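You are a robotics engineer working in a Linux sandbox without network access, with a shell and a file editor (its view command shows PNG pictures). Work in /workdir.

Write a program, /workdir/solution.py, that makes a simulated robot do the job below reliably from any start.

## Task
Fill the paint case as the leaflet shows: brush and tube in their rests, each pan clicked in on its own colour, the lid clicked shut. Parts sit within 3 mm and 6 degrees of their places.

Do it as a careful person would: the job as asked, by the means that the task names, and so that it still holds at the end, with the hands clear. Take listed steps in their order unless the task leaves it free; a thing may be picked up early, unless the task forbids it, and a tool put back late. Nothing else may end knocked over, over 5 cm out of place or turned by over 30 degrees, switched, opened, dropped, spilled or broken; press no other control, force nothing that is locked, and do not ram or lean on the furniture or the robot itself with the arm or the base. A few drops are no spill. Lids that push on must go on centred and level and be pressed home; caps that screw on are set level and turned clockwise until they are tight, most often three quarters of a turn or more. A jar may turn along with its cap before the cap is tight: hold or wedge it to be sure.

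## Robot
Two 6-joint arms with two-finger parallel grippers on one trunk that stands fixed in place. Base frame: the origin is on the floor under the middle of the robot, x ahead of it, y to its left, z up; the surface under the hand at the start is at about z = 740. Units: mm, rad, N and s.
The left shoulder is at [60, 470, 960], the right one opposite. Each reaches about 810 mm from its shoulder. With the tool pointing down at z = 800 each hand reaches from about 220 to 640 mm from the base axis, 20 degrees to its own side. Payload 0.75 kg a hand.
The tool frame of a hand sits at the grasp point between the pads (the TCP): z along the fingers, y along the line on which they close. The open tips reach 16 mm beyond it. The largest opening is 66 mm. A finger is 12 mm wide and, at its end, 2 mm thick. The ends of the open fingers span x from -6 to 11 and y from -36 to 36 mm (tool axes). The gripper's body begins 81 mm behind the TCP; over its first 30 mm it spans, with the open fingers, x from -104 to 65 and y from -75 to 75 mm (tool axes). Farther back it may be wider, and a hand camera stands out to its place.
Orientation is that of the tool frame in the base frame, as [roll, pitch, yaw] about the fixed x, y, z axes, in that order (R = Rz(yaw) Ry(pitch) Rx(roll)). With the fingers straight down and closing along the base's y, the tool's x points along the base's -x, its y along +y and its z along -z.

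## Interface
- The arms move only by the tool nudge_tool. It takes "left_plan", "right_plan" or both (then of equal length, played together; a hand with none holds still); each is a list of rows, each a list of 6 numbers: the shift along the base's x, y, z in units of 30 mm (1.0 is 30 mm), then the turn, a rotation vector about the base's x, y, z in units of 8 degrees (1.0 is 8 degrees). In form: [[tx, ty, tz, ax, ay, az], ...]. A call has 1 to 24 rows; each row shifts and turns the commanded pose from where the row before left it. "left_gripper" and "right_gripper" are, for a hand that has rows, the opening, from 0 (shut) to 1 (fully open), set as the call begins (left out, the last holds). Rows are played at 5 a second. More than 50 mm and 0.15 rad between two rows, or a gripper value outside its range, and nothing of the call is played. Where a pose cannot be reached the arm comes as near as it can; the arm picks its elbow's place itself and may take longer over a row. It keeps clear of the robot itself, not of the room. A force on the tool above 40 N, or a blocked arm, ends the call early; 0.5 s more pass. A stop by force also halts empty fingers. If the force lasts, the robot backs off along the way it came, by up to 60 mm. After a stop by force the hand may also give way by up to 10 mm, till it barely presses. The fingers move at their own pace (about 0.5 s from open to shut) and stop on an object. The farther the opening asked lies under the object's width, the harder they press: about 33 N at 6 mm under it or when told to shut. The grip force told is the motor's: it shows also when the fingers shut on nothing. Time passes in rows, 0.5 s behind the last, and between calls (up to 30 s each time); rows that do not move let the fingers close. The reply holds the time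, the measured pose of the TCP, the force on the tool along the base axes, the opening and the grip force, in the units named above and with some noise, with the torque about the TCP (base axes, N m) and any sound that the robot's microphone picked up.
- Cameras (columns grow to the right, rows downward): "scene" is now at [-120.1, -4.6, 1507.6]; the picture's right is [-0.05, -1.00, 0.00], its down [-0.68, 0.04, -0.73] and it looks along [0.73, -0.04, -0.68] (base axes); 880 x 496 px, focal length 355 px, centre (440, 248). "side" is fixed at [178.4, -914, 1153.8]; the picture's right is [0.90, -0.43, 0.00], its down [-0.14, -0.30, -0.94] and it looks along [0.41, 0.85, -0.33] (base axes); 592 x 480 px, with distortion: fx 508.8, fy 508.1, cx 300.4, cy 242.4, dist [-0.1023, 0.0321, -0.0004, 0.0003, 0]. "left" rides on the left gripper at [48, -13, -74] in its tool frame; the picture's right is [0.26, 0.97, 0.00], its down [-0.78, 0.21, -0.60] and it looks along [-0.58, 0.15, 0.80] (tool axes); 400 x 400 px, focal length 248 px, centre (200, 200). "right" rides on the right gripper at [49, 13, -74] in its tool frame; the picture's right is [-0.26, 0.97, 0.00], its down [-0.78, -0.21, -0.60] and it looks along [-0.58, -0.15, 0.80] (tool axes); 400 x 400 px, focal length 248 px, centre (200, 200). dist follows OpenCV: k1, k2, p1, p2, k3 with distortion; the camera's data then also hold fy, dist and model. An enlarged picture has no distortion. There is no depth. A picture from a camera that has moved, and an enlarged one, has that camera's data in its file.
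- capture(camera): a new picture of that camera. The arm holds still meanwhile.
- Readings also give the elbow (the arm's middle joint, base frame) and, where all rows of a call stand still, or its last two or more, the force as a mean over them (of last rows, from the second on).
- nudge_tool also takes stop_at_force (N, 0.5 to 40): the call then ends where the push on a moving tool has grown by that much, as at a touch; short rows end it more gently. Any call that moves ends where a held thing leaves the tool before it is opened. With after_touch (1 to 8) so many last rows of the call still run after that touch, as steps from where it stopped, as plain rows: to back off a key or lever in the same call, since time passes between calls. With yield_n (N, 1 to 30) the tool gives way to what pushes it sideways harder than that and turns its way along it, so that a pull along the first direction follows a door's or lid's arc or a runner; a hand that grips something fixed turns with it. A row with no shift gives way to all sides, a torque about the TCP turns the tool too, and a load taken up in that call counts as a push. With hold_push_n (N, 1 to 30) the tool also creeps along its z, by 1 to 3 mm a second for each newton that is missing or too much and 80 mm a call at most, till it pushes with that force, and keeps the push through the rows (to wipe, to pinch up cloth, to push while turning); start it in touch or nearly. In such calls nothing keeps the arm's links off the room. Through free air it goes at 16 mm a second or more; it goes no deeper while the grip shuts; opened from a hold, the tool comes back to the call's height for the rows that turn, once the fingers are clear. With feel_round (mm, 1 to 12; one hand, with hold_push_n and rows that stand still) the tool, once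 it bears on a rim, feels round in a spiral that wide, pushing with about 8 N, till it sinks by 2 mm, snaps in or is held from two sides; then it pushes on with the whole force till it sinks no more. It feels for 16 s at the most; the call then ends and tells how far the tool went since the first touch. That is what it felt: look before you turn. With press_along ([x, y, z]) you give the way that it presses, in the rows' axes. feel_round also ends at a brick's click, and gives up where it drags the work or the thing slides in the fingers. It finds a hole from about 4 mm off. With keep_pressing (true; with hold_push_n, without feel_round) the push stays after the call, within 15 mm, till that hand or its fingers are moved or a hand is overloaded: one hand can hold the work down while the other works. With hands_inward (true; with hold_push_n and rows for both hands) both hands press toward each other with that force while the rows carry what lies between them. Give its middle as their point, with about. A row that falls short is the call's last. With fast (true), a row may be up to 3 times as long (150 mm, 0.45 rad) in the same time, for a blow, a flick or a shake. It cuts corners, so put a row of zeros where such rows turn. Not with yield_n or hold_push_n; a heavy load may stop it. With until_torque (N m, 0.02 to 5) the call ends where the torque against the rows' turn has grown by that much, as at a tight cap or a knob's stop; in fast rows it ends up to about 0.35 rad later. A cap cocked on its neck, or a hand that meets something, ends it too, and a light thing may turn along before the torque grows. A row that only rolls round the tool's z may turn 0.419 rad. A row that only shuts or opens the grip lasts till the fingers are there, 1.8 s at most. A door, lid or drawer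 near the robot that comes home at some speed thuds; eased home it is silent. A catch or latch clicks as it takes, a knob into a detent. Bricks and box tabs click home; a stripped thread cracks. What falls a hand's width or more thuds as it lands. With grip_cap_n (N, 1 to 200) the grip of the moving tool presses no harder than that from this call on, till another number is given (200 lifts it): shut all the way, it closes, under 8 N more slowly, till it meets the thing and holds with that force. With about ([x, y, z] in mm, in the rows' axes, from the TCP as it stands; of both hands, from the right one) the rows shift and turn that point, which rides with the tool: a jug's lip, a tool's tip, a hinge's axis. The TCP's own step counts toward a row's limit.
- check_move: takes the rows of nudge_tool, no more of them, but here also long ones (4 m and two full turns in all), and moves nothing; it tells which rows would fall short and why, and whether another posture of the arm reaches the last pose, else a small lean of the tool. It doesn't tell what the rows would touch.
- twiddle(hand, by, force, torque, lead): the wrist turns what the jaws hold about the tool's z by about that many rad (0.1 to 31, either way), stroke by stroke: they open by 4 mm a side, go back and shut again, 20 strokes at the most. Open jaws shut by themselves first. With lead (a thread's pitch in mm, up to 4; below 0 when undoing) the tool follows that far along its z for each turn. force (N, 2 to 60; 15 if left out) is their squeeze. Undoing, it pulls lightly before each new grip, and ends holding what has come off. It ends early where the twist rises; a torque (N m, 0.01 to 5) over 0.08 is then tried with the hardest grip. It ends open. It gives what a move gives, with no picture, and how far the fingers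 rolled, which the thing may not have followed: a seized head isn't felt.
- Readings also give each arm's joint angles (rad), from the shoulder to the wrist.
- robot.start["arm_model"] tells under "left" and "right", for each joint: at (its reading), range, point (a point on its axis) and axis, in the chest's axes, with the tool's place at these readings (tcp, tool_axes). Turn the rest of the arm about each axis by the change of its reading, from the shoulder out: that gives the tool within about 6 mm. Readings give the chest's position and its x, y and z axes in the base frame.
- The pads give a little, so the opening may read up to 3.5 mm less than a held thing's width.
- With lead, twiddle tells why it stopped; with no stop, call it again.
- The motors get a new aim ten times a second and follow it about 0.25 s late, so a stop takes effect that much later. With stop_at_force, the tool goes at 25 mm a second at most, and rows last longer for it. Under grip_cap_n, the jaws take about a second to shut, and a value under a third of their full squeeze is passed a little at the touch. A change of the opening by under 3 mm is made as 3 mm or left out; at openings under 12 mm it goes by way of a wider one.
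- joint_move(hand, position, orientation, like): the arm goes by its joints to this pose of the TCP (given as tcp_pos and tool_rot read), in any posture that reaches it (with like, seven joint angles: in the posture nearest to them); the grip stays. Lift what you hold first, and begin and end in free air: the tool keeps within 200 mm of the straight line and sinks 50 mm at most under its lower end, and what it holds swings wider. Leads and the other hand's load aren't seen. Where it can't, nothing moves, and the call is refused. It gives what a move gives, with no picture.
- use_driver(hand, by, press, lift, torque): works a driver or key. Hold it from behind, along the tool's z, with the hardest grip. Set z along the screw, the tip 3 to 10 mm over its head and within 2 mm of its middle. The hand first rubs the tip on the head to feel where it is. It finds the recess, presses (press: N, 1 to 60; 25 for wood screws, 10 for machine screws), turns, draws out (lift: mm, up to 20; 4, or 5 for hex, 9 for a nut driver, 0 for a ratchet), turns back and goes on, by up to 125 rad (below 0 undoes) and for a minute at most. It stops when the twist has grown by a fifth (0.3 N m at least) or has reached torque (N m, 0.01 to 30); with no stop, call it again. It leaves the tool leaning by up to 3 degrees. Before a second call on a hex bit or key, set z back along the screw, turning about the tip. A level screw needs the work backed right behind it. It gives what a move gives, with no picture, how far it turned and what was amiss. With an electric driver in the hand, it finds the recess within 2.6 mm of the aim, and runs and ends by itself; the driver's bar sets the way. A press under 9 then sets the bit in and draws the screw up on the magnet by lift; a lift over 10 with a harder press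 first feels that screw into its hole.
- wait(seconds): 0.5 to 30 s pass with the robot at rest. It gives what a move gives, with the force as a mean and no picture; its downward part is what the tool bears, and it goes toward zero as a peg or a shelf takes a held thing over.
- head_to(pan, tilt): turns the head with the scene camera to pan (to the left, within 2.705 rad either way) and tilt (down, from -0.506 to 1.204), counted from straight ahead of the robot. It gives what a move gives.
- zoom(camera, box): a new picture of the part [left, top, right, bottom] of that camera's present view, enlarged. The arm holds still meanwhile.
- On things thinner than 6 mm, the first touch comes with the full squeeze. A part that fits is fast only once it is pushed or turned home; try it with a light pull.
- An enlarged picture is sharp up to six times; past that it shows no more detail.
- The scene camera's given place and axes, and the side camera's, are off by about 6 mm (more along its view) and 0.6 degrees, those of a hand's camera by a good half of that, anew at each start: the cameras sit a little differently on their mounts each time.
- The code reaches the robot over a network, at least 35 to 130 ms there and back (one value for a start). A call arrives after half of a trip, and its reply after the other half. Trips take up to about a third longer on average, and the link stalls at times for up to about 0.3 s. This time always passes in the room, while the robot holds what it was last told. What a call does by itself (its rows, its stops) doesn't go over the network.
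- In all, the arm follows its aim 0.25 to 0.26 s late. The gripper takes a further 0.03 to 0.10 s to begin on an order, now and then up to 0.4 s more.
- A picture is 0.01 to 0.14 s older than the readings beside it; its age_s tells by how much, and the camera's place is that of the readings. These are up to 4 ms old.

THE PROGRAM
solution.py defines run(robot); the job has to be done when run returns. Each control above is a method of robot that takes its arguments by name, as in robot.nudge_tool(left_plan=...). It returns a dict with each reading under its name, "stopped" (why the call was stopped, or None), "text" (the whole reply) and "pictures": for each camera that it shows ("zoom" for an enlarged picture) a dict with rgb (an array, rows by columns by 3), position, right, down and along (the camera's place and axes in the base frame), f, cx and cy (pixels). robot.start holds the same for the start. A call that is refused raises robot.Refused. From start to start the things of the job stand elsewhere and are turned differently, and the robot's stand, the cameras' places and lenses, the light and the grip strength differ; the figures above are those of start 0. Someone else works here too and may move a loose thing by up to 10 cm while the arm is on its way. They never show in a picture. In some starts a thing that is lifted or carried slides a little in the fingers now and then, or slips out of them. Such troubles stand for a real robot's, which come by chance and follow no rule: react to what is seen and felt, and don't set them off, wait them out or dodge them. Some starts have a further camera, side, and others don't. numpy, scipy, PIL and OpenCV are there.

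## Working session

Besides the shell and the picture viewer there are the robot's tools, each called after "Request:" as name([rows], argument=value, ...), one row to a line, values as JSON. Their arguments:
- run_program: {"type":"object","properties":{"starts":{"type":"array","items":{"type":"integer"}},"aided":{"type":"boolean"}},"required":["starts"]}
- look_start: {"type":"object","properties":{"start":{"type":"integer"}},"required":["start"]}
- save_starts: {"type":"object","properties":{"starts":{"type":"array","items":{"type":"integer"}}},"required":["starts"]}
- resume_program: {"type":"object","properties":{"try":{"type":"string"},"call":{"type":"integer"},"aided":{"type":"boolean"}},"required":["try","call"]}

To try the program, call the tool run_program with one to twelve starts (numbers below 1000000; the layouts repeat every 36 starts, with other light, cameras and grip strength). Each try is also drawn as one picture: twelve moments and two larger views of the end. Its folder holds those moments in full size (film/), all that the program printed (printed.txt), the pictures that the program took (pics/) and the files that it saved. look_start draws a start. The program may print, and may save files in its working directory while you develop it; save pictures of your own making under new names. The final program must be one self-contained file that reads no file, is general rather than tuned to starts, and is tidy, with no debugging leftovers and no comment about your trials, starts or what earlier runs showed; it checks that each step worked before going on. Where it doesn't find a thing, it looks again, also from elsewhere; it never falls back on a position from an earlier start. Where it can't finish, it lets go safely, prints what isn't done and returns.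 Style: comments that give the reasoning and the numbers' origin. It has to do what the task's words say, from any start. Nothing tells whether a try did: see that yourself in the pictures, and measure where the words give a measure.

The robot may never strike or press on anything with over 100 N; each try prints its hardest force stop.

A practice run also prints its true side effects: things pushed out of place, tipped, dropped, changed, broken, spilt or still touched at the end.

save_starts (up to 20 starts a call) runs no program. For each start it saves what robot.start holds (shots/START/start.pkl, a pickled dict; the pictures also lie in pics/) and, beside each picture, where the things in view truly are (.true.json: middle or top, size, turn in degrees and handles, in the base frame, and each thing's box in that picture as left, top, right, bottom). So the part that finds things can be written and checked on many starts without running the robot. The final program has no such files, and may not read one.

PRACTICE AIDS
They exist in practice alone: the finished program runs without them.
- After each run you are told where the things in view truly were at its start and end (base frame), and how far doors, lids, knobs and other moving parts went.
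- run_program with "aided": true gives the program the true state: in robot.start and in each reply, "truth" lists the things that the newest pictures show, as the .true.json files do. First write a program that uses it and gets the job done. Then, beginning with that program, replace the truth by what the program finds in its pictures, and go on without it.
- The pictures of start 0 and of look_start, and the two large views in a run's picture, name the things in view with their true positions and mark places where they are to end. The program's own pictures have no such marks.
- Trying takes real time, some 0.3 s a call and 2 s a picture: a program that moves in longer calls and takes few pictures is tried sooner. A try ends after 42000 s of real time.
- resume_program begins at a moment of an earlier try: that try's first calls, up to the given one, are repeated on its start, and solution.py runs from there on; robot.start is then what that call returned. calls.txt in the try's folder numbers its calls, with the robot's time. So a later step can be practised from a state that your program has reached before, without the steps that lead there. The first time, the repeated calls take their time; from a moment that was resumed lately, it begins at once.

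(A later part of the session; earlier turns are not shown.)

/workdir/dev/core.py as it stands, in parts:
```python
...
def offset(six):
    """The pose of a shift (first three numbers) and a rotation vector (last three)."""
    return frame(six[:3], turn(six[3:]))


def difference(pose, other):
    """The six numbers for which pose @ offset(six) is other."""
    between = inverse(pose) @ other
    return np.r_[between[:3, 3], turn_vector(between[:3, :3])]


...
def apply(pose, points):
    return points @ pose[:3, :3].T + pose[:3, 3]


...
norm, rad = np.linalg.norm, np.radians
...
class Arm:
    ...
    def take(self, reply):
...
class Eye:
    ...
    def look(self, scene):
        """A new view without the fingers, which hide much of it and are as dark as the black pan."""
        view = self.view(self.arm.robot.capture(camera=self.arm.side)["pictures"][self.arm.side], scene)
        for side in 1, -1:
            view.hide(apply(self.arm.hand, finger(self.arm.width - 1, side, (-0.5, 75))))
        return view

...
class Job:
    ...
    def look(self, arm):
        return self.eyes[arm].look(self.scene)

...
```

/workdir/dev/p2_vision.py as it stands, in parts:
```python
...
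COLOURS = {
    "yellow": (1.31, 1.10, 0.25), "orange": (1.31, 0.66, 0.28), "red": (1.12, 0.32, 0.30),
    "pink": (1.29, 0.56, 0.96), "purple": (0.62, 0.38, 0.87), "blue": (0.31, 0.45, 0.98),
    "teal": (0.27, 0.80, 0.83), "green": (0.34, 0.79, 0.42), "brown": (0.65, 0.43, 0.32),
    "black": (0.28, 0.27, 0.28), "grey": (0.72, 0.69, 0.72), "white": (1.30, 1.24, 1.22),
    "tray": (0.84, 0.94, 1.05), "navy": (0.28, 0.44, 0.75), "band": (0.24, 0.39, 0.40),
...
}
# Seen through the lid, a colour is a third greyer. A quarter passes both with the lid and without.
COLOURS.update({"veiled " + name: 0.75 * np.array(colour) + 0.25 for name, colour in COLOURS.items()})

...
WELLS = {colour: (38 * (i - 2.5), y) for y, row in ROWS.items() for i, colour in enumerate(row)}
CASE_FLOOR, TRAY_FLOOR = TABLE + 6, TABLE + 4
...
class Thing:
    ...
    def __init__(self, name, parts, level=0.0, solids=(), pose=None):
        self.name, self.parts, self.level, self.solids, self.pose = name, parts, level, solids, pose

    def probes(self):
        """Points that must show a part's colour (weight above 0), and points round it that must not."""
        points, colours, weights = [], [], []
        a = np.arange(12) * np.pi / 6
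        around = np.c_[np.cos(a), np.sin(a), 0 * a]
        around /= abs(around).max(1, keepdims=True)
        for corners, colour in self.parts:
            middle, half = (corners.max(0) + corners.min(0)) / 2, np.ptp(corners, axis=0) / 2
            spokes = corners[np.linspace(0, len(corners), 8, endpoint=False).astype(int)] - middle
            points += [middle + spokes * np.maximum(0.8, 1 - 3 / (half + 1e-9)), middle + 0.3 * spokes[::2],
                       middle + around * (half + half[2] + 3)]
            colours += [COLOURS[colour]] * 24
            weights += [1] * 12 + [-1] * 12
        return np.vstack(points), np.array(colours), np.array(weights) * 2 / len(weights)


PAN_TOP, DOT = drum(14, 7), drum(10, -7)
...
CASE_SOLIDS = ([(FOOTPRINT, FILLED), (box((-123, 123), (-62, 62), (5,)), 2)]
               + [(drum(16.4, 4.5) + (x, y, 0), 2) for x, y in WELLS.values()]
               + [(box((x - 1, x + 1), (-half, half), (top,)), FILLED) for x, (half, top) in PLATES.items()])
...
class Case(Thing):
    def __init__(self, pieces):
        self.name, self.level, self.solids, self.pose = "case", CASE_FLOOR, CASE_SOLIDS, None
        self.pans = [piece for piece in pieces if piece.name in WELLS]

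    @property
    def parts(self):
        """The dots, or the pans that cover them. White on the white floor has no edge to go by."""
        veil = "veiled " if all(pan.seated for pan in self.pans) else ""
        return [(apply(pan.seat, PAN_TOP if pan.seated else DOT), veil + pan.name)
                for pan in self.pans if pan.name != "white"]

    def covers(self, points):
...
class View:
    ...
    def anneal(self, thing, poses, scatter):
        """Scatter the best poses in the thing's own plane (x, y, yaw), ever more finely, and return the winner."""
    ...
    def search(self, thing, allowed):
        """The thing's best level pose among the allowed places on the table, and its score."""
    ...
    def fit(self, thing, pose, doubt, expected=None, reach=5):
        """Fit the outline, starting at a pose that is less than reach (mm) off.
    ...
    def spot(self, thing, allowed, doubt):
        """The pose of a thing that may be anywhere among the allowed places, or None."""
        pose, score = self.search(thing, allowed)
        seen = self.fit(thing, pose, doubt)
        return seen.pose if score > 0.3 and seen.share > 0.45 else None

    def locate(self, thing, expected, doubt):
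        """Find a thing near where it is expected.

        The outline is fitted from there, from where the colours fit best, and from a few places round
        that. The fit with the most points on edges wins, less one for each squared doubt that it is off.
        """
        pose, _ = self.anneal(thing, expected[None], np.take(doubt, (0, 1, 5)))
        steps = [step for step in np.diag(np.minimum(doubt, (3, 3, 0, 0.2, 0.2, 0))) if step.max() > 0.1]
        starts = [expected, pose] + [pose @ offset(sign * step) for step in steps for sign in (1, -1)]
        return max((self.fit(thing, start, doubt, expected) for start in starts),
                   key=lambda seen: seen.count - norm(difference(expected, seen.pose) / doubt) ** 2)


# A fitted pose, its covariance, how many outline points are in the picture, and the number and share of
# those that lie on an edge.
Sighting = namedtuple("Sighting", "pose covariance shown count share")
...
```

```bash
cd /workdir; cat dev/p5_job.py
```

```text
# ---------------------------------------------------------------- the job

# How far the six numbers of a pose may be off (mm, rad), for a thing that:
LEVEL = (10, 10, 0.1, 0.001, 0.001, 0.2)  # lies at a known height under the scene camera
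LYING = (8, 8, 1.5, 0.004, 0.004, 0.05)  # has only been seen by the scene camera
KNOWN = (4, 4, 1.2, 0.004, 0.004, 0.03)  # has been seen or put there by a hand
ENDWISE = (0.7, 4, 1.5, 0.004, 0.004, 0.02)  # has just been measured along its length
FALLEN = (8, 8, 6, 0.15, 0.15, 0.1)  # may lie on top of something
HELD = (1.2, 0.4, 0.8, 0.005, 0.005, 0.005)  # is between the fingers
SLID = (4, 0.4, 3, 0.005, 0.005, 0.005)  # has slid between them

# The job is given up after so many setbacks in a row, or after three moves for each of its pieces.
PATIENCE, MOVES = 8, 45


class Job:
    def __init__(self, robot):
        self.robot = robot
        self.arms = [Arm(robot, side) for side in ("left", "right")]
        self.eyes = {arm: Eye(arm) for arm in self.arms}
        self.pieces = all_pieces()
        self.case = Case(self.pieces)
        self.trays = []
        self.scene, self.boxes, self.scene_error = None, None, np.eye(4)
        self.sightings, self.places = [], []
        self.moves, self.setbacks = 0, 0

    def things(self):
        return self.trays + self.pieces + [self.case]

    def seat_of(self, piece):
        return self.case.pose @ piece.seat

    def use(self, arm):
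        """One arm works at a time, the other waits out of its way."""
        for other in self.arms:
            if other is not arm:
                other.park()

    def look(self, arm):
        return self.eyes[arm].look(self.scene)

    # -- finding things

    def outside(self, points):
        return on_table(points) & ~self.case.covers(points)

    def in_case(self, piece):
        return piece.pose is not None and self.case.covers(piece.pose[:3, 3])

    def survey(self):
        """Look at the whole table, in two enlarged halves, and find the case and all that is loose."""
        self.use(None)
        if self.boxes is None:
            self.robot.head_to(pan=0, tilt=0.8)
            view = mosaic([self.robot.capture(camera="scene")["pictures"]["scene"]])
            bottom, top = view.project(np.array([(215, 0, TABLE), (790, 0, TABLE + 40)]))[:, 1]
            width = (bottom - top) * 880 / 496
            self.boxes = [[int(left), int(top), int(left + width), int(bottom)]
                          for left in (view.centre[0] - width + 4, view.centre[0] - 4)]
        self.scene = scene = mosaic([self.robot.zoom(camera="scene", box=box)["pictures"]["zoom"]
                                     for box in self.boxes])
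        scene.pose = self.scene_error @ scene.pose
        spots = np.stack(np.mgrid[240:700:10, -450:450:10, TABLE:TABLE + 1], -1)[:, :, 0]
        scene.white = np.nanmedian(scene.at(scene.project(spots)), axis=(0, 1))
        self.trays = scene.trays()
        pose = scene.spot(self.case, on_table, LEVEL)
        self.place_case(self.hunt(self.case, [on_table]) if pose is None else pose)
        for piece in self.left():
            if piece.missed or not self.in_case(piece):
                piece.pose = scene.spot(piece, self.outside, LEVEL)

    def hunt(self, thing, regions):
        """Look for a thing with the hands' cameras, over the case first and then all over the table."""
        spots = [] if self.case.pose is None else [self.case.pose @ flat(x, 0, 0) for x in (-60, 60)]
        spots += [flat(x, y, TABLE) for y in (300, 0, -300) for x in (570, 350)]
        views = []
        for spot in spots:
            arm = nearest(self.arms, spot)
            self.use(arm)
            arm.swing(self.viewpoint(arm, spot, 170), FULL_OPENING)
            views.append(self.look(arm))
            pose = views[-1].spot(thing, regions[0], LYING)
            if pose is not None:
                return pose
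        for region in regions[1:]:
            for view in views:
                pose = view.spot(thing, region, LYING)
                if pose is not None:
                    return pose
        raise Trouble(f"the {thing.name} is not to be seen")

    def viewpoint(self, arm, pose, distance, lean=5, spin=0, aside=0):
        """A hand pose that shows a place above the fingers; it leans more where reach is short."""
        for more in range(0, 60, 3):
            axes = leaning(arm.bearing(pose[:3, 3]) + rad(aside), rad(lean + more), rad(spin))
            hand = frame(pose[:3, 3], axes) @ frame((0.2 * distance - 25, 0, -distance - more))
            if arm.room(arm.joints_for(hand)) > 0.07 and hand[2, 3] > TABLE + 60:
                return hand
        raise Trouble("a place is too far away to look at")

    def broadside(self, arm, pose):
        """A view from above that has a long piece across the picture, with both its ends in sight."""
        spin = wrap(2 * (arm.bearing(pose[:3, 3]) - yaw_of(pose)) + np.pi) / 2
        arm.swing(self.viewpoint(arm, pose, 90, spin=np.degrees(spin)), FULL_OPENING)
        return self.look(arm)

    def calibrate(self):
        """Both hands look at the case from several sides, which shows their joints' errors."""
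        by_scene = inverse(self.scene_error) @ self.case.pose
        sightings, places = list(self.sightings), self.places + [(*by_scene[:2, 3], yaw_of(by_scene))]
        for arm in self.arms:
            self.use(arm)
            for way in (200, 5, 0, 0), (150, 25, 60, 15), (170, 15, -60, -15):
                arm.swing(self.viewpoint(arm, self.case.pose, *way), FULL_OPENING)
                view = self.look(arm)
                pose, _ = view.search(self.case, lambda points: norm(points - self.case.pose[:3, 3], axis=1) < 190)
                seen = view.fit(self.case, pose, (30, 30, 15, 0.1, 0.1, 0.1), reach=8)
                if seen.share > 0.7 and seen.count > 60:
                    sightings.append((self.eyes[arm], arm.q, len(places) - 1,
                                      seen._replace(pose=inverse(view.pose) @ seen.pose)))
                    self.place_case(calibrate(list(self.eyes.values()), sightings, places)[0][-1])
        if len(sightings) < len(self.sightings) + 5 or calibrate(list(self.eyes.values()), sightings, places)[1] > 3.5:
            self.sightings, self.places = [], []
            raise Trouble("the hands' views of the case do not agree")
        self.sightings, self.places = sightings, places
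        self.shift_loose(self.case.pose @ inverse(self.scene_error @ by_scene), self.case.pose, np.inf)
        self.scene_error = self.case.pose @ inverse(by_scene)

    def shift_loose(self, change, middle, radius):
        """Where the scene camera is wrong about one thing, it is as wrong about its neighbours."""
        for thing in self.trays + self.left():
            if thing.pose is not None and not self.in_case(thing) and norm((thing.pose - middle)[:3, 3]) < radius:
                thing.pose = change @ thing.pose

    def place_case(self, pose):
        """What lies in the case moves with it."""
        for piece in self.pieces:
            if piece.seated:
                piece.pose = pose @ piece.seat
            elif self.in_case(piece):
                piece.pose = pose @ inverse(self.case.pose) @ piece.pose
        self.case.pose = pose

    def track_case(self, view):
        """Measure the case anew, unless the picture shows less than half a dot's worth of it."""
        seen = view.locate(self.case, self.case.pose, KNOWN)
        if seen.shown >= 30:
            if seen.share < 0.5:
                raise Trouble("the case is not where it was")
            self.place_case(seen.pose)

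    def sight(self, view, piece, expected, doubt, upset):
        """A piece's pose, or None. The freer fit is believed only if it explains much more of the outline."""
        seen = view.locate(piece, expected, doubt)
        if seen.share < 0.6:
            freer = view.locate(piece, expected, upset)
            seen = freer if freer.share > seen.share + 0.2 else seen
        return seen.pose if seen.share > 0.4 and seen.count >= 25 else None

    def observe(self, view, piece, doubt):
        """Measure where a piece lies, and bring its surroundings into line with that."""
        pose = self.sight(view, piece, piece.pose, doubt, FALLEN)
        piece.missed = piece.missed + 1 if pose is None else 0
        if pose is None:
            raise Trouble(f"the {piece.name} is not where it was")
        shift = (pose - piece.pose)[:3, 3] * (1, 1, 0)
        if self.in_case(piece):
            view.hide(apply(pose, piece.body))
            self.track_case(view)
        elif norm(shift) < 10:
            self.shift_loose(frame(shift), pose, 300)
        piece.pose = pose

    # -- the case

    def bring_case(self):
        """Drag the case by one of its plates to where both arms reach all its wells. Returns whether it did."""
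        for drags in range(3):
            plan = plan_slide(self.arms, self.case, self.trays, self.pieces)
            if plan is None:
                return drags > 0
            arm, grip, goal = plan
            self.use(arm)
            arm.swing(backed(self.case.pose @ grip, 50), FULL_OPENING)
            self.track_case(self.look(arm))
            self.approach(arm, self.case.pose @ grip, 14)
            arm.grip(0)
            if not 0.8 < arm.width < 6:
                raise Trouble("the fingers missed the case's plate")
            start, angle = self.case.pose, difference(self.case.pose, goal)[5]
            shift = goal[:3, 3] - start[:3, 3]
            arm.follow([arm.joints_for(frame(t * shift) @ start @ flat(0, 0, 1, t * angle) @ grip)
                        for t in eased(int(max(norm(shift) / 10, abs(angle) / 0.05)) + 4)])
            self.place_case(goal)
            self.let_go(arm, 14)
            self.track_case(self.look(arm))
        return True

    # -- handling

    def approach(self, arm, hand, opening):
        """Come in along the fingers, with a stop short of the thing to take out the last error."""
        arm.go(backed(hand, 16), opening=opening)
        arm.settle(backed(hand, 16), 1.5)
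        arm.go(hand)
        miss = arm.settle(hand, 1.3)
        if miss[2] > 3 or norm(miss) > 5:
            raise Trouble("something is in the fingers' way")

    def let_go(self, arm, opening):
        arm.held = None
        arm.grip(min(opening, FULL_OPENING))
        arm.go(backed(arm.hand, 50))

    def plan(self, arms, piece):
        return plan_move(arms, piece, self.seat_of(piece), Ground(self.things(), piece))

    def pick(self, piece):
        """Look at the piece from near, and grip it. Returns the move that the grasp is meant for."""
        move = self.plan(self.arms, piece)
        arm = move.arm
        self.use(arm)
        if piece.long:
            self.observe(self.broadside(arm, piece.pose), piece, LYING)
            move = self.plan([arm], piece)
        arm.swing(backed(move.hand, 50), piece.width + 30)
        self.observe(self.look(arm), piece, ENDWISE if piece.long else LYING)
        move = self.plan([arm], piece)
        if norm(difference(arm.hand, move.hand)[3:]) > 0.3:
            arm.swing(backed(move.hand, 50))
        self.approach(arm, move.hand, move.opening)
        # The thin tube and the brush get a light grip.
        arm.grip(0, 200 if piece.clicks else 14)
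        arm.piece = piece
        arm.held = frame(apply(inverse(arm.hand), move.hand[:3, 3]) * (1, 0, 1)) @ inverse(move.grasp)
        if not arm.holds():
            raise Trouble(f"the fingers missed the {piece.name}")
        return move

    def carry(self, arm, target):
        """Take the piece over a target, low, so that it doesn't fall far if it slips.

        Returns the target in that turn, of those that leave the piece the same, which suits the arm best.
        """
        piece, here = arm.piece, arm.hand @ arm.held
        ground = Ground(self.things(), piece)
        height = max(ground.highest(here, target, piece.length + 30), CASE_FLOOR + 14) + 12 + piece.depth
        up = raised(arm.hand, height - here[2, 3])
        for _, hand in ranked(arm, piece, target, inverse(arm.held), ground, piece.width + LOOSE, 0.03):
            for long_way in False, True:
                path = arm.line(up, raised(hand, height - target[2, 3]), long_way)
                if arm.room(path) > -0.02:
                    arm.follow(np.vstack([arm.line(arm.hand, up), path]))
                    if not arm.holds():
                        raise Trouble(f"the {piece.name} has slipped out")
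                    return hand @ arm.held
        raise Trouble(f"there is no way to carry the {piece.name}")

    def set_down(self, arm, target):
        piece = arm.piece
        arm.go(raised(self.carry(arm, target) @ inverse(arm.held), 1))
        piece.pose, piece.level = target, target[2, 3]
        self.let_go(arm, piece.width + LOOSE)

    def aim(self, arm):
        """Bring the piece over its seat, where one picture shows both. Returns the hand pose that seats it."""
        piece, seat = arm.piece, self.seat_of(arm.piece)
        same = inverse(seat) @ self.carry(arm, seat)
        view = self.look(arm)
        if piece.name in WELLS:
            # The dot under the pan has its colour, and would pass for a part of it.
            view.hide(apply(seat, drum(12, -7)))
        # The tube and the brush are seen end on here, which tells less than the look before the grip did.
        if piece.clicks:
            pose = self.sight(view, piece, arm.hand @ arm.held, HELD, SLID)
            if pose is not None:
                arm.held = inverse(arm.hand) @ pose
        view.hide(apply(arm.hand @ arm.held, piece.body))
        self.track_case(view)
        return self.seat_of(piece) @ same @ inverse(arm.held)

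    def lower(self, arm, hand):
        """Set the piece lightly into its seat. Returns whether it went in.

        Before its click a piece waits up to 2 mm over its seat; on the rim it is 4.5 mm over it.
        """
        arm.go(raised(hand, 9))
        arm.settle(raised(hand, 9), 0.9)
        if not arm.piece.clicks:
            # Nothing guides the tube and the brush along their rests: they stay where they are let go.
            arm.go(raised(hand, 0.5))
            return arm.settle(raised(hand, 0.5), 0.9)[2] < 3
        arm.go(raised(hand, 2))
        for force in 3, 7:
            arm.press(hand, force)
        height = arm.hand[2, 3] - hand[2, 3]
        arm.follow([arm.q])
        return height < 3.3 or arm.piece.seated

    def inspect(self, arm, piece):
        """How far a piece lies from its seat, as a share of the 3 mm and 6 degrees that are allowed."""
        self.observe(self.broadside(arm, piece.pose) if piece.long else self.look(arm), piece, KNOWN)
        miss = difference(self.seat_of(piece), piece.pose)
        return max(norm(miss[:2]) / 3, norm(miss[4:]) / rad(6) if piece.long else 0)

    def push(self, arm, piece, axes):
        """Press a piece home with the shut fingertips; in a grip it would slide before it clicks."""
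        top = raised(self.seat_of(piece), piece.body[:, 2].max())[:3, 3]
        # Leaning fingers touch with their lower corner.
        hand = frame(top, axes) @ frame((4.8 * np.tanh(axes[2, 0] / 0.1), 0, 0))
        arm.swing(raised(hand, 10), 0)
        arm.settle(raised(hand, 10), 2)
        arm.go(raised(hand, 2))
        # In small steps, so as to stop at the click. A push fit takes up to about 25 N.
        for force in range(8, 33, 3):
            if not piece.seated:
                arm.press(hand, force)
        arm.go(raised(arm.hand, 25))

    def put_in(self, piece):
        """Move a piece into the case, or to a place from which it can go there.

        A piece that ends up askew, or doesn't click, stays unseated and is picked up again.
        """
        if piece.pose is None or piece.missed > 1:
            piece.pose = self.hunt(piece, [self.outside, on_table])
        move = self.pick(piece)
        arm = move.arm
        if not np.allclose(move.target, self.seat_of(piece)):
            return self.set_down(arm, move.target)
        any(self.lower(arm, self.aim(arm)) for _ in range(3))
        axes = arm.hand[:3, :3]
        piece.pose = raised(self.seat_of(piece), 1.5 * piece.clicks)
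        self.let_go(arm, piece.width + LOOSE)
        if not piece.clicks:
            piece.seated = self.inspect(arm, piece) < 0.55
        elif not piece.seated and self.inspect(arm, piece) < (0.6 if piece.long else 0.9):
            self.push(arm, piece, axes)

    def empty_hands(self):
        """Lay a loose piece back where it came from, let go of anything else, and draw back."""
        for arm in self.arms:
            try:
                if arm.holds() and not arm.piece.seated:
                    arm.go(raised(arm.hand, 20))
                    arm.jump(arm.lead(arm.q))
                    self.set_down(arm, arm.piece.pose)
                elif arm.command is not None and not arm.parked:
                    self.let_go(arm, arm.width + LOOSE)
            finally:
                arm.held = None

    # -- the whole job

    def get_ready(self):
        self.empty_hands()
        self.survey()
        if self.setbacks == PATIENCE // 2:
            self.sightings, self.places = [], []
        if not self.sightings:
            for eye in self.eyes.values():
                eye.find_fingers()
            self.calibrate()
        if self.bring_case():
            self.survey()
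            self.calibrate()

    def fill(self):
        """Put the pieces in, in the leaflet's order."""
        while self.left() and self.moves < MOVES:
            self.moves += 1
            piece = self.left()[0]
            if piece.name != "lid" or self.in_case(piece) or self.sticks_in_place():
                self.put_in(piece)
            if piece.seated:
                self.setbacks = 0

    def left(self):
        return [piece for piece in self.pieces if not piece.seated]

    def sticks_in_place(self):
        """The last chance to see whether the tube or the brush has been knocked."""
        arm = nearest(self.arms, self.case.pose)
        self.use(arm)
        for piece in self.pieces[:2]:
            piece.seated = self.inspect(arm, piece) < 0.7
        return all(piece.seated for piece in self.pieces[:2])

    def finish(self):
        self.empty_hands()
        self.use(None)

    def attempt(self, *steps):
        try:
            for step in steps:
                step()
            return True
        except (Trouble, self.robot.Refused) as trouble:
            print(f"Setback: {trouble}.")
            self.setbacks += 1
            return False

    def run(self):
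        while self.setbacks < PATIENCE and not self.attempt(self.get_ready, self.fill):
            pass
        any(self.attempt(self.finish) for _ in range(3))
        left = [piece.name for piece in self.left()]
        print("Not in place: " + ", ".join(left) + "." if left else "The case is filled and shut.")


def run(robot):
    Job(robot).run()
```

```bash
cd /workdir; cat dev/harness.py dev/build.sh dev/raw.py dev/t28.py; cat solution.py
```

```text
"""Dev only: logs what the job does without touching its code."""
import sys,time,pickle,traceback,os,re,builtins
sys.path.insert(0,'/workdir/dev')
import core
from core import *
np.set_printoptions(precision=1,suppress=True,linewidth=200)
NAMES={'tube':'paint tube','brush':'short brush','lid':'case lid','case':'paint case'}
LOG=open('log.txt','w'); S={'truth':{},'all':{},'n':0,'t':0,'k':0,'job':None,'brief':[]}
def log(*a): print(S['n'],*a,file=LOG,flush=True)
def brief(*a): S['brief'].append(' '.join(map(str,a))); log('##',*a)
def truth(name,key='truth'): return S[key].get(NAMES.get(name,name+' paint pan'))
class Spy:
    def __init__(s,r): s._r=r; s.start=r.start; s.Refused=r.Refused
    def __getattr__(s,k):
        def f(**kw):
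            S['n']+=1; o=getattr(s._r,k)(**kw); S['t']=o.get('time_s',S['t'])
            if o.get('truth'): S['truth']={t['name']:t for t in o['truth']}; S['all'].update(S['truth'])
            snd=[l for l in o['text'].split('\n') if re.search('sound|click|thud|heard|short|felt|left the',l,re.I)]
            if (snd and k!='check_move') or o.get('stopped'): log('   REPLY',k,o.get('stopped'),snd)
            if any(re.search('thud|pop',l) for l in snd): brief('SOUND',S['n'],snd)
            return o
        return f
def draw(im,V,t,pose,z,col):
    for c,_ in t.parts: cv2.polylines(im,[(cv2.convexHull(V.project(apply(pose,c)).astype(np.float32))*z*16-8).astype(np.int32)],True,col,1,cv2.LINE_AA,4)
def hook(cls,name,after=None,before=None):
    f=getattr(cls,name)
    def g(*a,**k):
        if before: before(*a,**k)
        r=f(*a,**k)
        if after: after(r,*a,**k)
        return r
    setattr(cls,name,g)
def located(r,V,t,exp,doubt,*a,**k):
    tr=truth(t.name); d=difference(exp,r.pose); kind=[n for n in 'LEVEL LYING KNOWN ENDWISE FALLEN HELD SLID'.split() if getattr(core,n) is doubt]
    log(' locate',t.name,*kind,f'share {r.share:.2f} n {r.count} moved',d[:3],np.degrees(d[3:]),'at',r.pose[:3,3],round(np.degrees(yaw_of(r.pose)),1),'true',tr and (tr['centre'],tr['yaw'],tr['tilt']))
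    os.makedirs('ov',exist_ok=True)
    if kind!=['FALLEN'] and kind!=['SLID']: pickle.dump((V.pose,V.white,V.f,V.centre,exp,tr,t.parts,S['job'].case.pose,doubt),open(f"ov/{S['n']:03d}_{t.name}.pkl",'wb')); cv2.imwrite(f"ov/{S['n']:03d}_{t.name}.png",np.nan_to_num(V.rgb,nan=0)[...,::-1].astype(np.uint8))
    z=2 if V.rgb.shape[1]<500 else 1
    im=cv2.resize(np.nan_to_num(V.rgb,nan=128)[...,::-1].astype(np.uint8),None,fx=z,fy=z); draw(im,V,t,r.pose,z,(255,0,255)); cv2.imwrite(f"ov/{S['n']:03d}_{t.name}_{''.join(kind)}.jpg",im)
def surveyed(r,J):
    log('== survey',{t.name:None if t.pose is None else t.pose[:2,3].round().astype(int).tolist() for t in J.things() if not getattr(t,'seated',0)})
    log('   off',{t.name:round(norm(t.pose[:2,3]-truth(t.name,'all')['centre'][:2])) for t in J.things() if t.pose is not None and truth(t.name,'all') and not getattr(t,'seated',0)})
def true_miss(p):
    c,t=truth('case','all'),truth(p.name,'all')
    if c and t: return apply(inverse(flat(*c['centre'][:2],746,rad(c['yaw']))@p.seat),np.array(t['centre'],float))-(0,0,19*(p.name=='lid')),t['tilt']
def verdict(R,J):
    R.capture(camera='scene'); c=truth('case','all')
    if not c: return
    C=flat(*c['centre'][:2],746,rad(c['yaw'])); bad=[]; rods=[]
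    for p in J.pieces:
        t=truth(p.name,'all'); d=apply(inverse(C@p.seat),np.array(t['centre'],float))-(0,0,19*(p.name=='lid'))
        if not p.clicks: rods.append(f"{p.name} {d} {wrap(rad(t['yaw']-c['yaw']))*57.3:.0f}")
        if norm(d[:2])>3 or abs(d[2])>1: bad.append(f"{p.name} {d}")
    S['brief'].insert(0,f"VERDICT {bad or 'ok'} {rods}"); log(S['brief'][0])
def install():
    hook(View,'locate',located)
    hook(View,'spot',lambda r,V,t,*a:V.rgb.shape[1]<500 and log(' spot',t.name,None if r is None else r[:3,3],(truth(t.name) or {}).get('centre')))
    hook(Arm,'settle',lambda r,A,h,w:log(' settle',A.side,f'{norm(r):.1f}',A.hand[:3,3]-h[:3,3],'F',A.force if hasattr(A,'force') else '','lean',round(np.degrees(np.arccos(-h[2,2]))),'at',h[:3,3]))
    hook(Arm,'take',lambda r,A,o:setattr(A,'force',np.array(o[A.side+'_ft_force'])))
    hook(Arm,'press',lambda r,A,h,f:log('  press',f,A.hand[:3,3]-h[:3,3],A.force,A.width))
    hook(Arm,'grip',lambda r,A,o,*a,**k:log(' grip',A.side,o,'->',A.width,'F',A.force))
    hook(core,'calibrate',lambda r,E,*a:log(' calib',round(r[1],1),[e.arm.errors*1e3 for e in E],r[0][-1][:2,3],(truth('case') or {}).get('centre')))
    hook(core,'plan_slide',lambda r,*a:log(' slide',r and (r[0].side,r[1][:3,3],r[2][:3,3],round(np.degrees(yaw_of(r[2]))))))
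    hook(core,'plan_move',lambda r,*a:log(' move',r.arm.side,round(r.strain,1),r.target[:3,3]))
    hook(Job,'put_in',before=lambda J,p:log('== put_in',p.name,'t',S['t']))
    hook(Job,'lower',lambda r,J,A,h:log(' lower',A.piece.name,r,A.hand[:3,3]-h[:3,3],A.force))
    hook(Job,'inspect',lambda r,J,A,p:log(' inspect',p.name,f'{r:.2f}','miss',difference(J.seat_of(p),p.pose)[:3],'true',true_miss(p)))
    hook(Job,'push',lambda r,J,A,p,a:log(' push',p.name,p.seated))
    hook(Arm,'follow',lambda r,A,p,*a:norm(A.hand[:3,3]-A.hand_at(p[-1])[:3,3])>5 and log(' FAR',A.side,A.hand[:3,3]-A.hand_at(p[-1])[:3,3],'room',round(A.room(p[-1]),2),A.force))
    hook(Job,'survey',surveyed)
    def searched(r,V,t,al):
        if V.rgb.shape[1]<500 and S.get('hunting'):
            log(' search',t.name,f'{r[1]:.2f}',r[0][:3,3]); os.makedirs('ov',exist_ok=True); pickle.dump((V.rgb.astype(np.float16),V.pose,V.white,V.f,V.centre,t.name,S['all'],S['job'].case.pose,[p.seated for p in S['job'].pieces]),open(f"ov/{S['n']:03d}.hunt",'wb'))
    hook(View,'search',searched)
    hook(Job,'hunt',lambda r,*a:S.update(hunting=0),lambda *a:S.update(hunting=1))
    hook(Eye,'find_fingers',lambda r,E:log(' fingers',E.arm.side,difference(inverse(TIP)@E.told@E.fingers.pose,np.eye(4))[:3],round(E.fingers.share,2)))
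    core.print=lambda m:brief(S['n'],m)
def main(robot,body=None):
    install(); t0=time.time(); R=Spy(robot)
    try:
        S['job']=J=Job(R); (body or Job.run)(J); verdict(R,J)
    except Exception: log(traceback.format_exc()); brief('EXC',traceback.format_exc()[-300:])
    print(*S['brief'][:14],f"calls {S['n']} sim {S['t']:.0f}s real {time.time()-t0:.0f}s",sep='\n')
cd /workdir/dev && cat p[0-9]_*.py > core.py
import glob,functools
@functools.lru_cache(None)
def index(d):
    calls=[int(l.split()[0]) for l in open(d+'/calls.txt') if l.split()[-1] in('capture','zoom')]
    pics=[p for p in sorted(glob.glob(d+'/pics/*.png'),key=lambda p:int(p.split('/')[-1].split('_')[0])) if not p.split('/')[-1].startswith('000_')]
    return dict(zip(calls,pics)),len(calls),len(pics)
def raw(d,n): return index(d.rstrip('/'))[0][n]
import sys,time,json,glob; sys.path.insert(0,'/workdir/dev')
from core import *
import pickle
np.set_printoptions(precision=1,suppress=True,linewidth=160)
class Fake:
    def __init__(s,st): s.start=st
NAMES={'tube':'paint tube','brush':'short brush','lid':'case lid','case':'paint case'}
def world(s):
    st=pickle.load(open(f'/workdir/shots/{s}/start.pkl','rb')); tr={}
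    for f in glob.glob(f'/workdir/shots/{s}/**/*.true.json',recursive=True):
        d=json.load(open(f)); d=d if isinstance(d,list) else [v for v in d.values() if isinstance(v,list)][0]
        tr.update({t['name']:t for t in d})
    arms=[Arm(Fake(st),h) for h in('left','right')]; P=all_pieces(); case=Case(P)
    for t in P+[case]:
        k=tr.get(NAMES.get(t.name,t.name+' paint pan'))
        if k: t.pose=flat(*k['centre'][:2],t.level if t.name in('lid','case') else k['centre'][2],rad(k['yaw']))
    N={p.name:p for p in P}; trays=[]
    if N['brush'].pose is not None: trays.append(Thing('tray',[],solids=TRAY_SOLIDS+TRAY_RESTS,pose=N['brush'].pose@flat(0,0,-10,np.pi/2)@flat(-105,-47.5,0)))
    p=st['pictures']['scene']; V=View(p['rgb'],p['f'],(p['cx'],p['cy']),camera_pose(p)); g=np.stack(np.meshgrid(np.arange(240,700,10),np.arange(-450,450,10),[740]),-1)[:,:,0]
    g=V.at(V.project(g)).reshape(-1,3); V.white=np.nanmedian(g[g.max(1)>100],axis=0)
    if N['grey'].pose is not None and N['blue'].pose is not None:
        a,b=N['grey'].pose[:3,3],N['blue'].pose[:3,3]; trays.append(Thing('tray',[],solids=TRAY_SOLIDS,pose=flat(*(a+b)[:2]/2,744,np.arctan2(*(a-b)[1::-1]))@flat(0,-91,0)))
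    return arms,P,case,trays
if __name__=='__main__':
  ims=[]
  for s in map(int,sys.argv[1:]):
    arms,P,case,trays=world(s); miss=[p.name for p in P if p.pose is None]; P=[p for p in P if p.pose is not None]
    loads=[(arms[p.name in('blue','orange','brown','grey','lid')],p) for p in P]; t0=time.time(); out=[f"{awkwardness(case.pose[None],loads)[0]:.0f}"]; c0=case.pose
    for k in range(4):
        r=plan_slide(arms,case,trays,P)
        if r is None: break
        arm,grip,goal=r; out.append(f"{arm.side[0]}{grip[0,3]:.0f}/{np.degrees(np.arccos(-grip[2,2])):.0f}>({goal[0,3]:.0f},{goal[1,3]:.0f},{np.degrees(yaw_of(goal)):.0f},d{np.degrees(wrap(yaw_of(goal)-yaw_of(case.pose))):.0f})={awkwardness(goal[None],loads)[0]:.1f}"); case.pose=goal
    t1=time.time(); o=[]
    im=np.clip((Ground(P+trays+[case]).heights-735)*8,0,255).astype(np.uint8); cv2.drawContours(im,[cv2.convexHull((apply(c0,FOOTPRINT)[:,1::-1]-[-700,100]).astype(np.int32))],0,255,2); ims.append(cv2.resize(im[700:50:-1,1300:100:-1],None,fx=.25,fy=.25,interpolation=cv2.INTER_AREA))
    for arm,p in loads:
        try: m=plan_move(arms,p,case.pose@p.seat,Ground(P+trays+[case],p))
        except Trouble: o.append(p.name+' NONE'); continue
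        stop=not np.allclose(m.target,case.pose@p.seat)
        if m.strain>9 or stop: o.append(f"{p.name} {m.strain:.0f}/{np.degrees(np.arccos(-m.hand[2,2])):.0f}"+" STOP"*stop+f" open {m.opening}")
        p.pose=case.pose@p.seat
    print(s,*out,miss or '',f'{t1-t0:.1f}s {time.time()-t1:.1f}s',*o,flush=True)
  while len(ims)%6: ims.append(ims[0]*0)
  cv2.imwrite('/workdir/pics/a.png',np.vstack([np.hstack(ims[i:i+6]) for i in range(0,len(ims),6)]))
import sys; sys.path.insert(0,'/workdir/dev')
from harness import *
def run(robot): main(robot)
```

```bash
cd /workdir; rm -rf dev_v4; cp -r dev dev_v4; python - <<'E'
import re
p='dev/p2_vision.py'; s=open(p).read()
s=s.replace('''# Seen through the lid, a colour is a third greyer. A quarter passes both with the lid and without.
COLOURS.update({"veiled " + name: 0.75 * np.array(colour) + 0.25 for name, colour in COLOURS.items()})''',
'''# Seen through the clear lid, a colour is a third greyer.
COLOURS.update({"veiled " + name: 0.68 * np.array(colour) + 0.32 for name, colour in COLOURS.items()})''')
s=s.replace('''    def probes(self):
        """Points that must''','''    def guises(self):
        """The ways it may look."""
        return [self]

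    def probes(self):
        """Points that must''')
s=s.replace('''    def __init__(self, pieces):
        self.name, self.level, self.solids, self.pose = "case", CASE_FLOOR, CASE_SOLIDS, None
        self.pans = [piece for piece in pieces if piece.name in WELLS]
''','''    def __init__(self, pieces, veil=""):
        self.name, self.level, self.solids, self.pose = "case", CASE_FLOOR, CASE_SOLIDS, None
        self.pans, self.veil = [piece for piece in pieces if piece.name in WELLS], veil
''')
s=s.replace('''        veil = "veiled " if all(pan.seated for pan in self.pans) else ""
        return [(apply(pan.seat, PAN_TOP if pan.seated else DOT), veil + pan.name)
                for pan in self.pans if pan.name != "white"]
''','''        return [(apply(pan.seat, PAN_TOP if pan.seated else DOT), self.veil + pan.name)
                for pan in self.pans if pan.name != "white"]

    def guises(self):
        """Once it is full, the lid may be over it."""
        return [self, Case(self.pans, "veiled ")] if all(pan.seated for pan in self.pans) else [self]
''')
s=s.replace('''        pose, score = self.search(thing, allowed)
        seen = self.fit(thing, pose, doubt)
        return seen.pose if score > 0.3 and seen.share > 0.45 else None
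''','''        pose, score, guise = max(((*self.search(guise, allowed), guise) for guise in thing.guises()),
                                 key=lambda found: found[1])
        seen = self.fit(guise, pose, doubt)
        return seen.pose if score > 0.3 and seen.share > 0.45 else None
''')
s=s.replace('''        pose, _ = self.anneal(thing, expected[None], np.take(doubt, (0, 1, 5)))
        steps = [step for step in np.diag(np.minimum(doubt, (3, 3, 0, 0.2, 0.2, 0))) if step.max() > 0.1]
        starts = [expected, pose] + [pose @ offset(sign * step) for step in steps for sign in (1, -1)]
        return max((self.fit(thing, start, doubt, expected) for start in starts),
                   key=lambda seen: seen.count - norm(difference(expected, seen.pose) / doubt) ** 2)
''','''        steps = [step for step in np.diag(np.minimum(doubt, (3, 3, 0, 0.2, 0.2, 0))) if step.max() > 0.1]
        fits = []
        for guise in thing.guises():
            pose, _ = self.anneal(guise, expected[None], np.take(doubt, (0, 1, 5)))
            starts = [expected, pose] + [pose @ offset(sign * step) for step in steps for sign in (1, -1)]
            fits += [self.fit(guise, start, doubt, expected) for start in starts]
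        return max(fits, key=lambda seen: seen.count - norm(difference(expected, seen.pose) / doubt) ** 2)
''')
open(p,'w').write(s)
E
sh dev/build.sh; ls runs | tail -12; ls runs/024_start11/ov | tail -20; grep -n "settle" runs/024_start15/log.txt | awk '$4>1.3' | head -40
```

```text
023_start16
023_start22
024_start10
024_start11
024_start12
024_start14
024_start15
024_start39
024_start40
024_start52
024_start58
024_start6
561.hunt
563.hunt
567.hunt
569.hunt
577.hunt
581.hunt
583.hunt
585.hunt
587.hunt
589.hunt
593.hunt
595.hunt
603.hunt
607.hunt
609.hunt
611.hunt
613.hunt
615.hunt
619.hunt
621.hunt
14:28  settle right 2.0 [ 0.  -0.2 -2. ] F [ 2.5  2.7 -0.3] lean 0 at [448.  -38.  764.2]
15:32  settle right 2.3 [1.6 0.1 1.7] F [-3.5 -4.2  1. ] lean 0 at [448.  -38.  748.2]
36:67  settle left 1.7 [-0.2  0.1 -1.7] F [-1.3  0.9 -0.5] lean 13 at [623.6 177.  749.5]
39:75  settle left 2.7 [-1.8  1.4 -1.5] F [-2.6  3.   0.4] lean 8 at [314.1 -27.8 758.6]
56:100  settle left 1.7 [-1.5 -0.5 -0.7] F [-1.8  1.5 -0.1] lean 0 at [428.2  18.1 761.6]
57:104  settle left 2.0 [-0.9 -1.4 -1.1] F [-1.8  0.9 -1.7] lean 0 at [428.2  18.1 753.1]
71:118  settle left 2.1 [-1.2 -1.2  1.3] F [-3.9  4.8 -0.4] lean 8 at [424.6  15.1 768.7]
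72:122  settle left 2.8 [-0.2 -1.9  2.1] F [ 2.4 -4.9 -0.5] lean 8 at [426.7  16.  752.9]
76:133  settle left 3.5 [-0.1 -1.2  3.3] F [-3.7  6.1  0.7] lean 8 at [428.6  16.1 751.5]
79:139  settle left 2.2 [-1.7  0.6 -1.3] F [-0.9  0.  -1. ] lean 8 at [428.9  15.5 761.1]
80:143  settle left 2.1 [-1.3  0.1  1.6] F [-3.4  4.8 -0.1] lean 8 at [428.9  15.5 752.6]
90:154  settle left 2.0 [-2.  -0.1  0.5] F [ 0.   0.1 -0.5] lean 15 at [518.7 227.2 768.5]
91:158  settle left 2.3 [-1.8 -0.5  1.3] F [-1.4  0.4 -0.8] lean 15 at [522.5 225.5 753. ]
95:165  settle left 1.4 [-1.1 -0.5  0.7] F [ 0.7 -1.8 -1.4] lean 15 at [422.9 -24.7 766.2]
103:173  settle left 1.8 [-1.6 -0.3  0.8] F [-1.7  1.4 -0.5] lean 15 at [424.4 -28.1 771. ]
114:186  settle left 2.4 [ 0.6 -1.4  1.8] F [ 1.3 -0.5 -0.8] lean 20 at [508.8 355.4 768.2]
115:190  settle left 3.1 [-2.5 -1.3  1.4] F [-0.7 -0.5 -0.5] lean 20 at [514.1 354.1 753.2]
119:198  settle left 3.0 [-2.7  0.3 -1.3] F [ 2.7 -3.  -1. ] lean 20 at [492.4   3.7 765.9]
125:208  settle left 3.6 [-3.4 -0.5 -0.9] F [-3.3  3.2 -2.1] lean 20 at [492.    4.3 766.5]
131:218  settle left 3.7 [-3.2 -1.4 -1.1] F [ 2.3 -3.1 -0.3] lean 20 at [492.4   4.  766.5]
140:229  settle left 3.4 [-3.2 -1.1  0.2] F [-0.4  0.7  0.2] lean 20 at [494.9   0.5 772.6]
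156:250  settle right 3.8 [ 0.  -1.8 -3.4] F [ 6.4  6.9 -0.2] lean 8 at [459.3  -6.9 762.6]
188:283  settle right 1.5 [ 0.7  1.4 -0.3] F [ 1.9  4.1 -0.3] lean 0 at [317.3 -66.3 769.9]
250:357  settle left 2.2 [-2.2 -0.1 -0.5] F [-0.6  1.   0. ] lean 0 at [430.7  57.7 764.2]
258:368  settle left 2.5 [-2.  -0.2 -1.5] F [ 1.  -1.6 -0.6] lean 1 at [430.6  57.3 770.5]
269:381  settle left 1.6 [-0.9 -1.3  0.1] F [-0.6  0.5 -0.9] lean 0 at [447.5 363.8 768.7]
270:385  settle left 1.4 [-0.1 -1.3  0.4] F [-1.5 -0.3 -0.3] lean 0 at [447.5 363.8 752.7]
274:393  settle left 1.7 [-1.6  0.5 -0.1] F [-1.5  1.6 -0.4] lean 0 at [466.6  70.1 762.2]
282:404  settle left 4.0 [-3.3  0.2 -2.3] F [-1.5  1.3 -1. ] lean 1 at [467.   69.6 770.1]
305:434  settle right 1.4 [-1.2  0.2 -0.7] F [ 0.1 -0.4 -2. ] lean 15 at [398.8  46.4 771.3]
316:447  settle right 1.5 [0.4 0.1 1.4] F [ 0.7  0.6 -0.8] lean 8 at [ 644.3 -279.5  753.7]
398:543  settle right 1.7 [-0.9 -0.7 -1.2] F [ 0.9  1.6 -0.2] lean 1 at [392.    1.4 794.1]
```

```bash
cd /workdir; ls runs/024_start15 | head -20; sed -n 195,200p runs/024_start15/calls.txt | cut -c1-300; cat dev/t39.py; cat dev/t42.py
```

```text
calls.txt
film
film.png
log.txt
ov
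pics
printed.txt
solution.py
195 341.3 s nudge_tool
196 342.6 s nudge_tool
197 343.9 s nudge_tool
198 345.0 s nudge_tool
199 346.8 s nudge_tool
200 347.8 s nudge_tool
import pickle,glob,cv2,json,numpy as np
from core import *
np.set_printoptions(precision=2,suppress=True,linewidth=200)
P=all_pieces(); C=Case(P)
for g,seated in [('33/082',0),('22/166',0),('3/485',1),('0/495',1),('8/531',1),('33/533',1),('20/436',1),('3/510',1)]:
    for p in P: p.seated=seated
    s,n=g.split('/'); g=f'../runs/022_start{s}/ov/{n}_case.pkl'
    pose,white,ff,c,exp,tr,cols,cp=pickle.load(open(g,'rb'))
    im=cv2.imread(g.replace('.pkl','.png'))[...,::-1]
    V=View(im,ff,c,pose); V.white=white; V.rgb[(im==0).all(2)]=np.nan
    r=V.locate(C,exp,KNOWN); d=difference(exp,r.pose); print(s,n,f'{r.share:.2f} {r.count}',d[:3],np.degrees(d[3:]))
from core import *
from raw import raw
import pickle,json,glob
np.set_printoptions(precision=1,suppress=True,linewidth=160)
def pic(f):
    d=json.load(open(f[:-4]+'.json')); d['rgb']=cv2.imread(f)[...,::-1].copy(); return d
d='/workdir/runs/024_start14'
class Fake:
    def __init__(s,st): s.start=st
    def capture(s,camera): return {'pictures':{camera:pic(raw(d,7))}}
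st=pickle.load(open(f'/workdir/shots/14/start.pkl','rb')); E=Eye(Arm(Fake(st),'left')); E.find_fingers()
E.arm.errors=np.array([ -1.3,   3.9,  -6.7,  -6.3,  18.9, -14.6])*1e-3
C=Case(all_pieces()); exp=flat(571,-64,746,rad(-72)); ims=[]
for n in 11,13,15:
    p=pic(raw(d,n)); E.arm.q=E.arm.backward(camera_pose(p)@inverse(E.told)); V=View(p['rgb'],p['f'],(p['cx'],p['cy']),E.arm.hand@E.mount); V.white=np.array([175,165,150.])
    pose,_=V.search(C,lambda q:norm(q-exp[:3,3],axis=1)<190)
    for start in pose,exp:
        r=V.fit(C,start,(30,30,15,.1,.1,.1),reach=8); e=difference(exp,r.pose); print(n,r.share.round(2),r.count,e[:3],np.degrees(e[3:]),E.arm.q)
```

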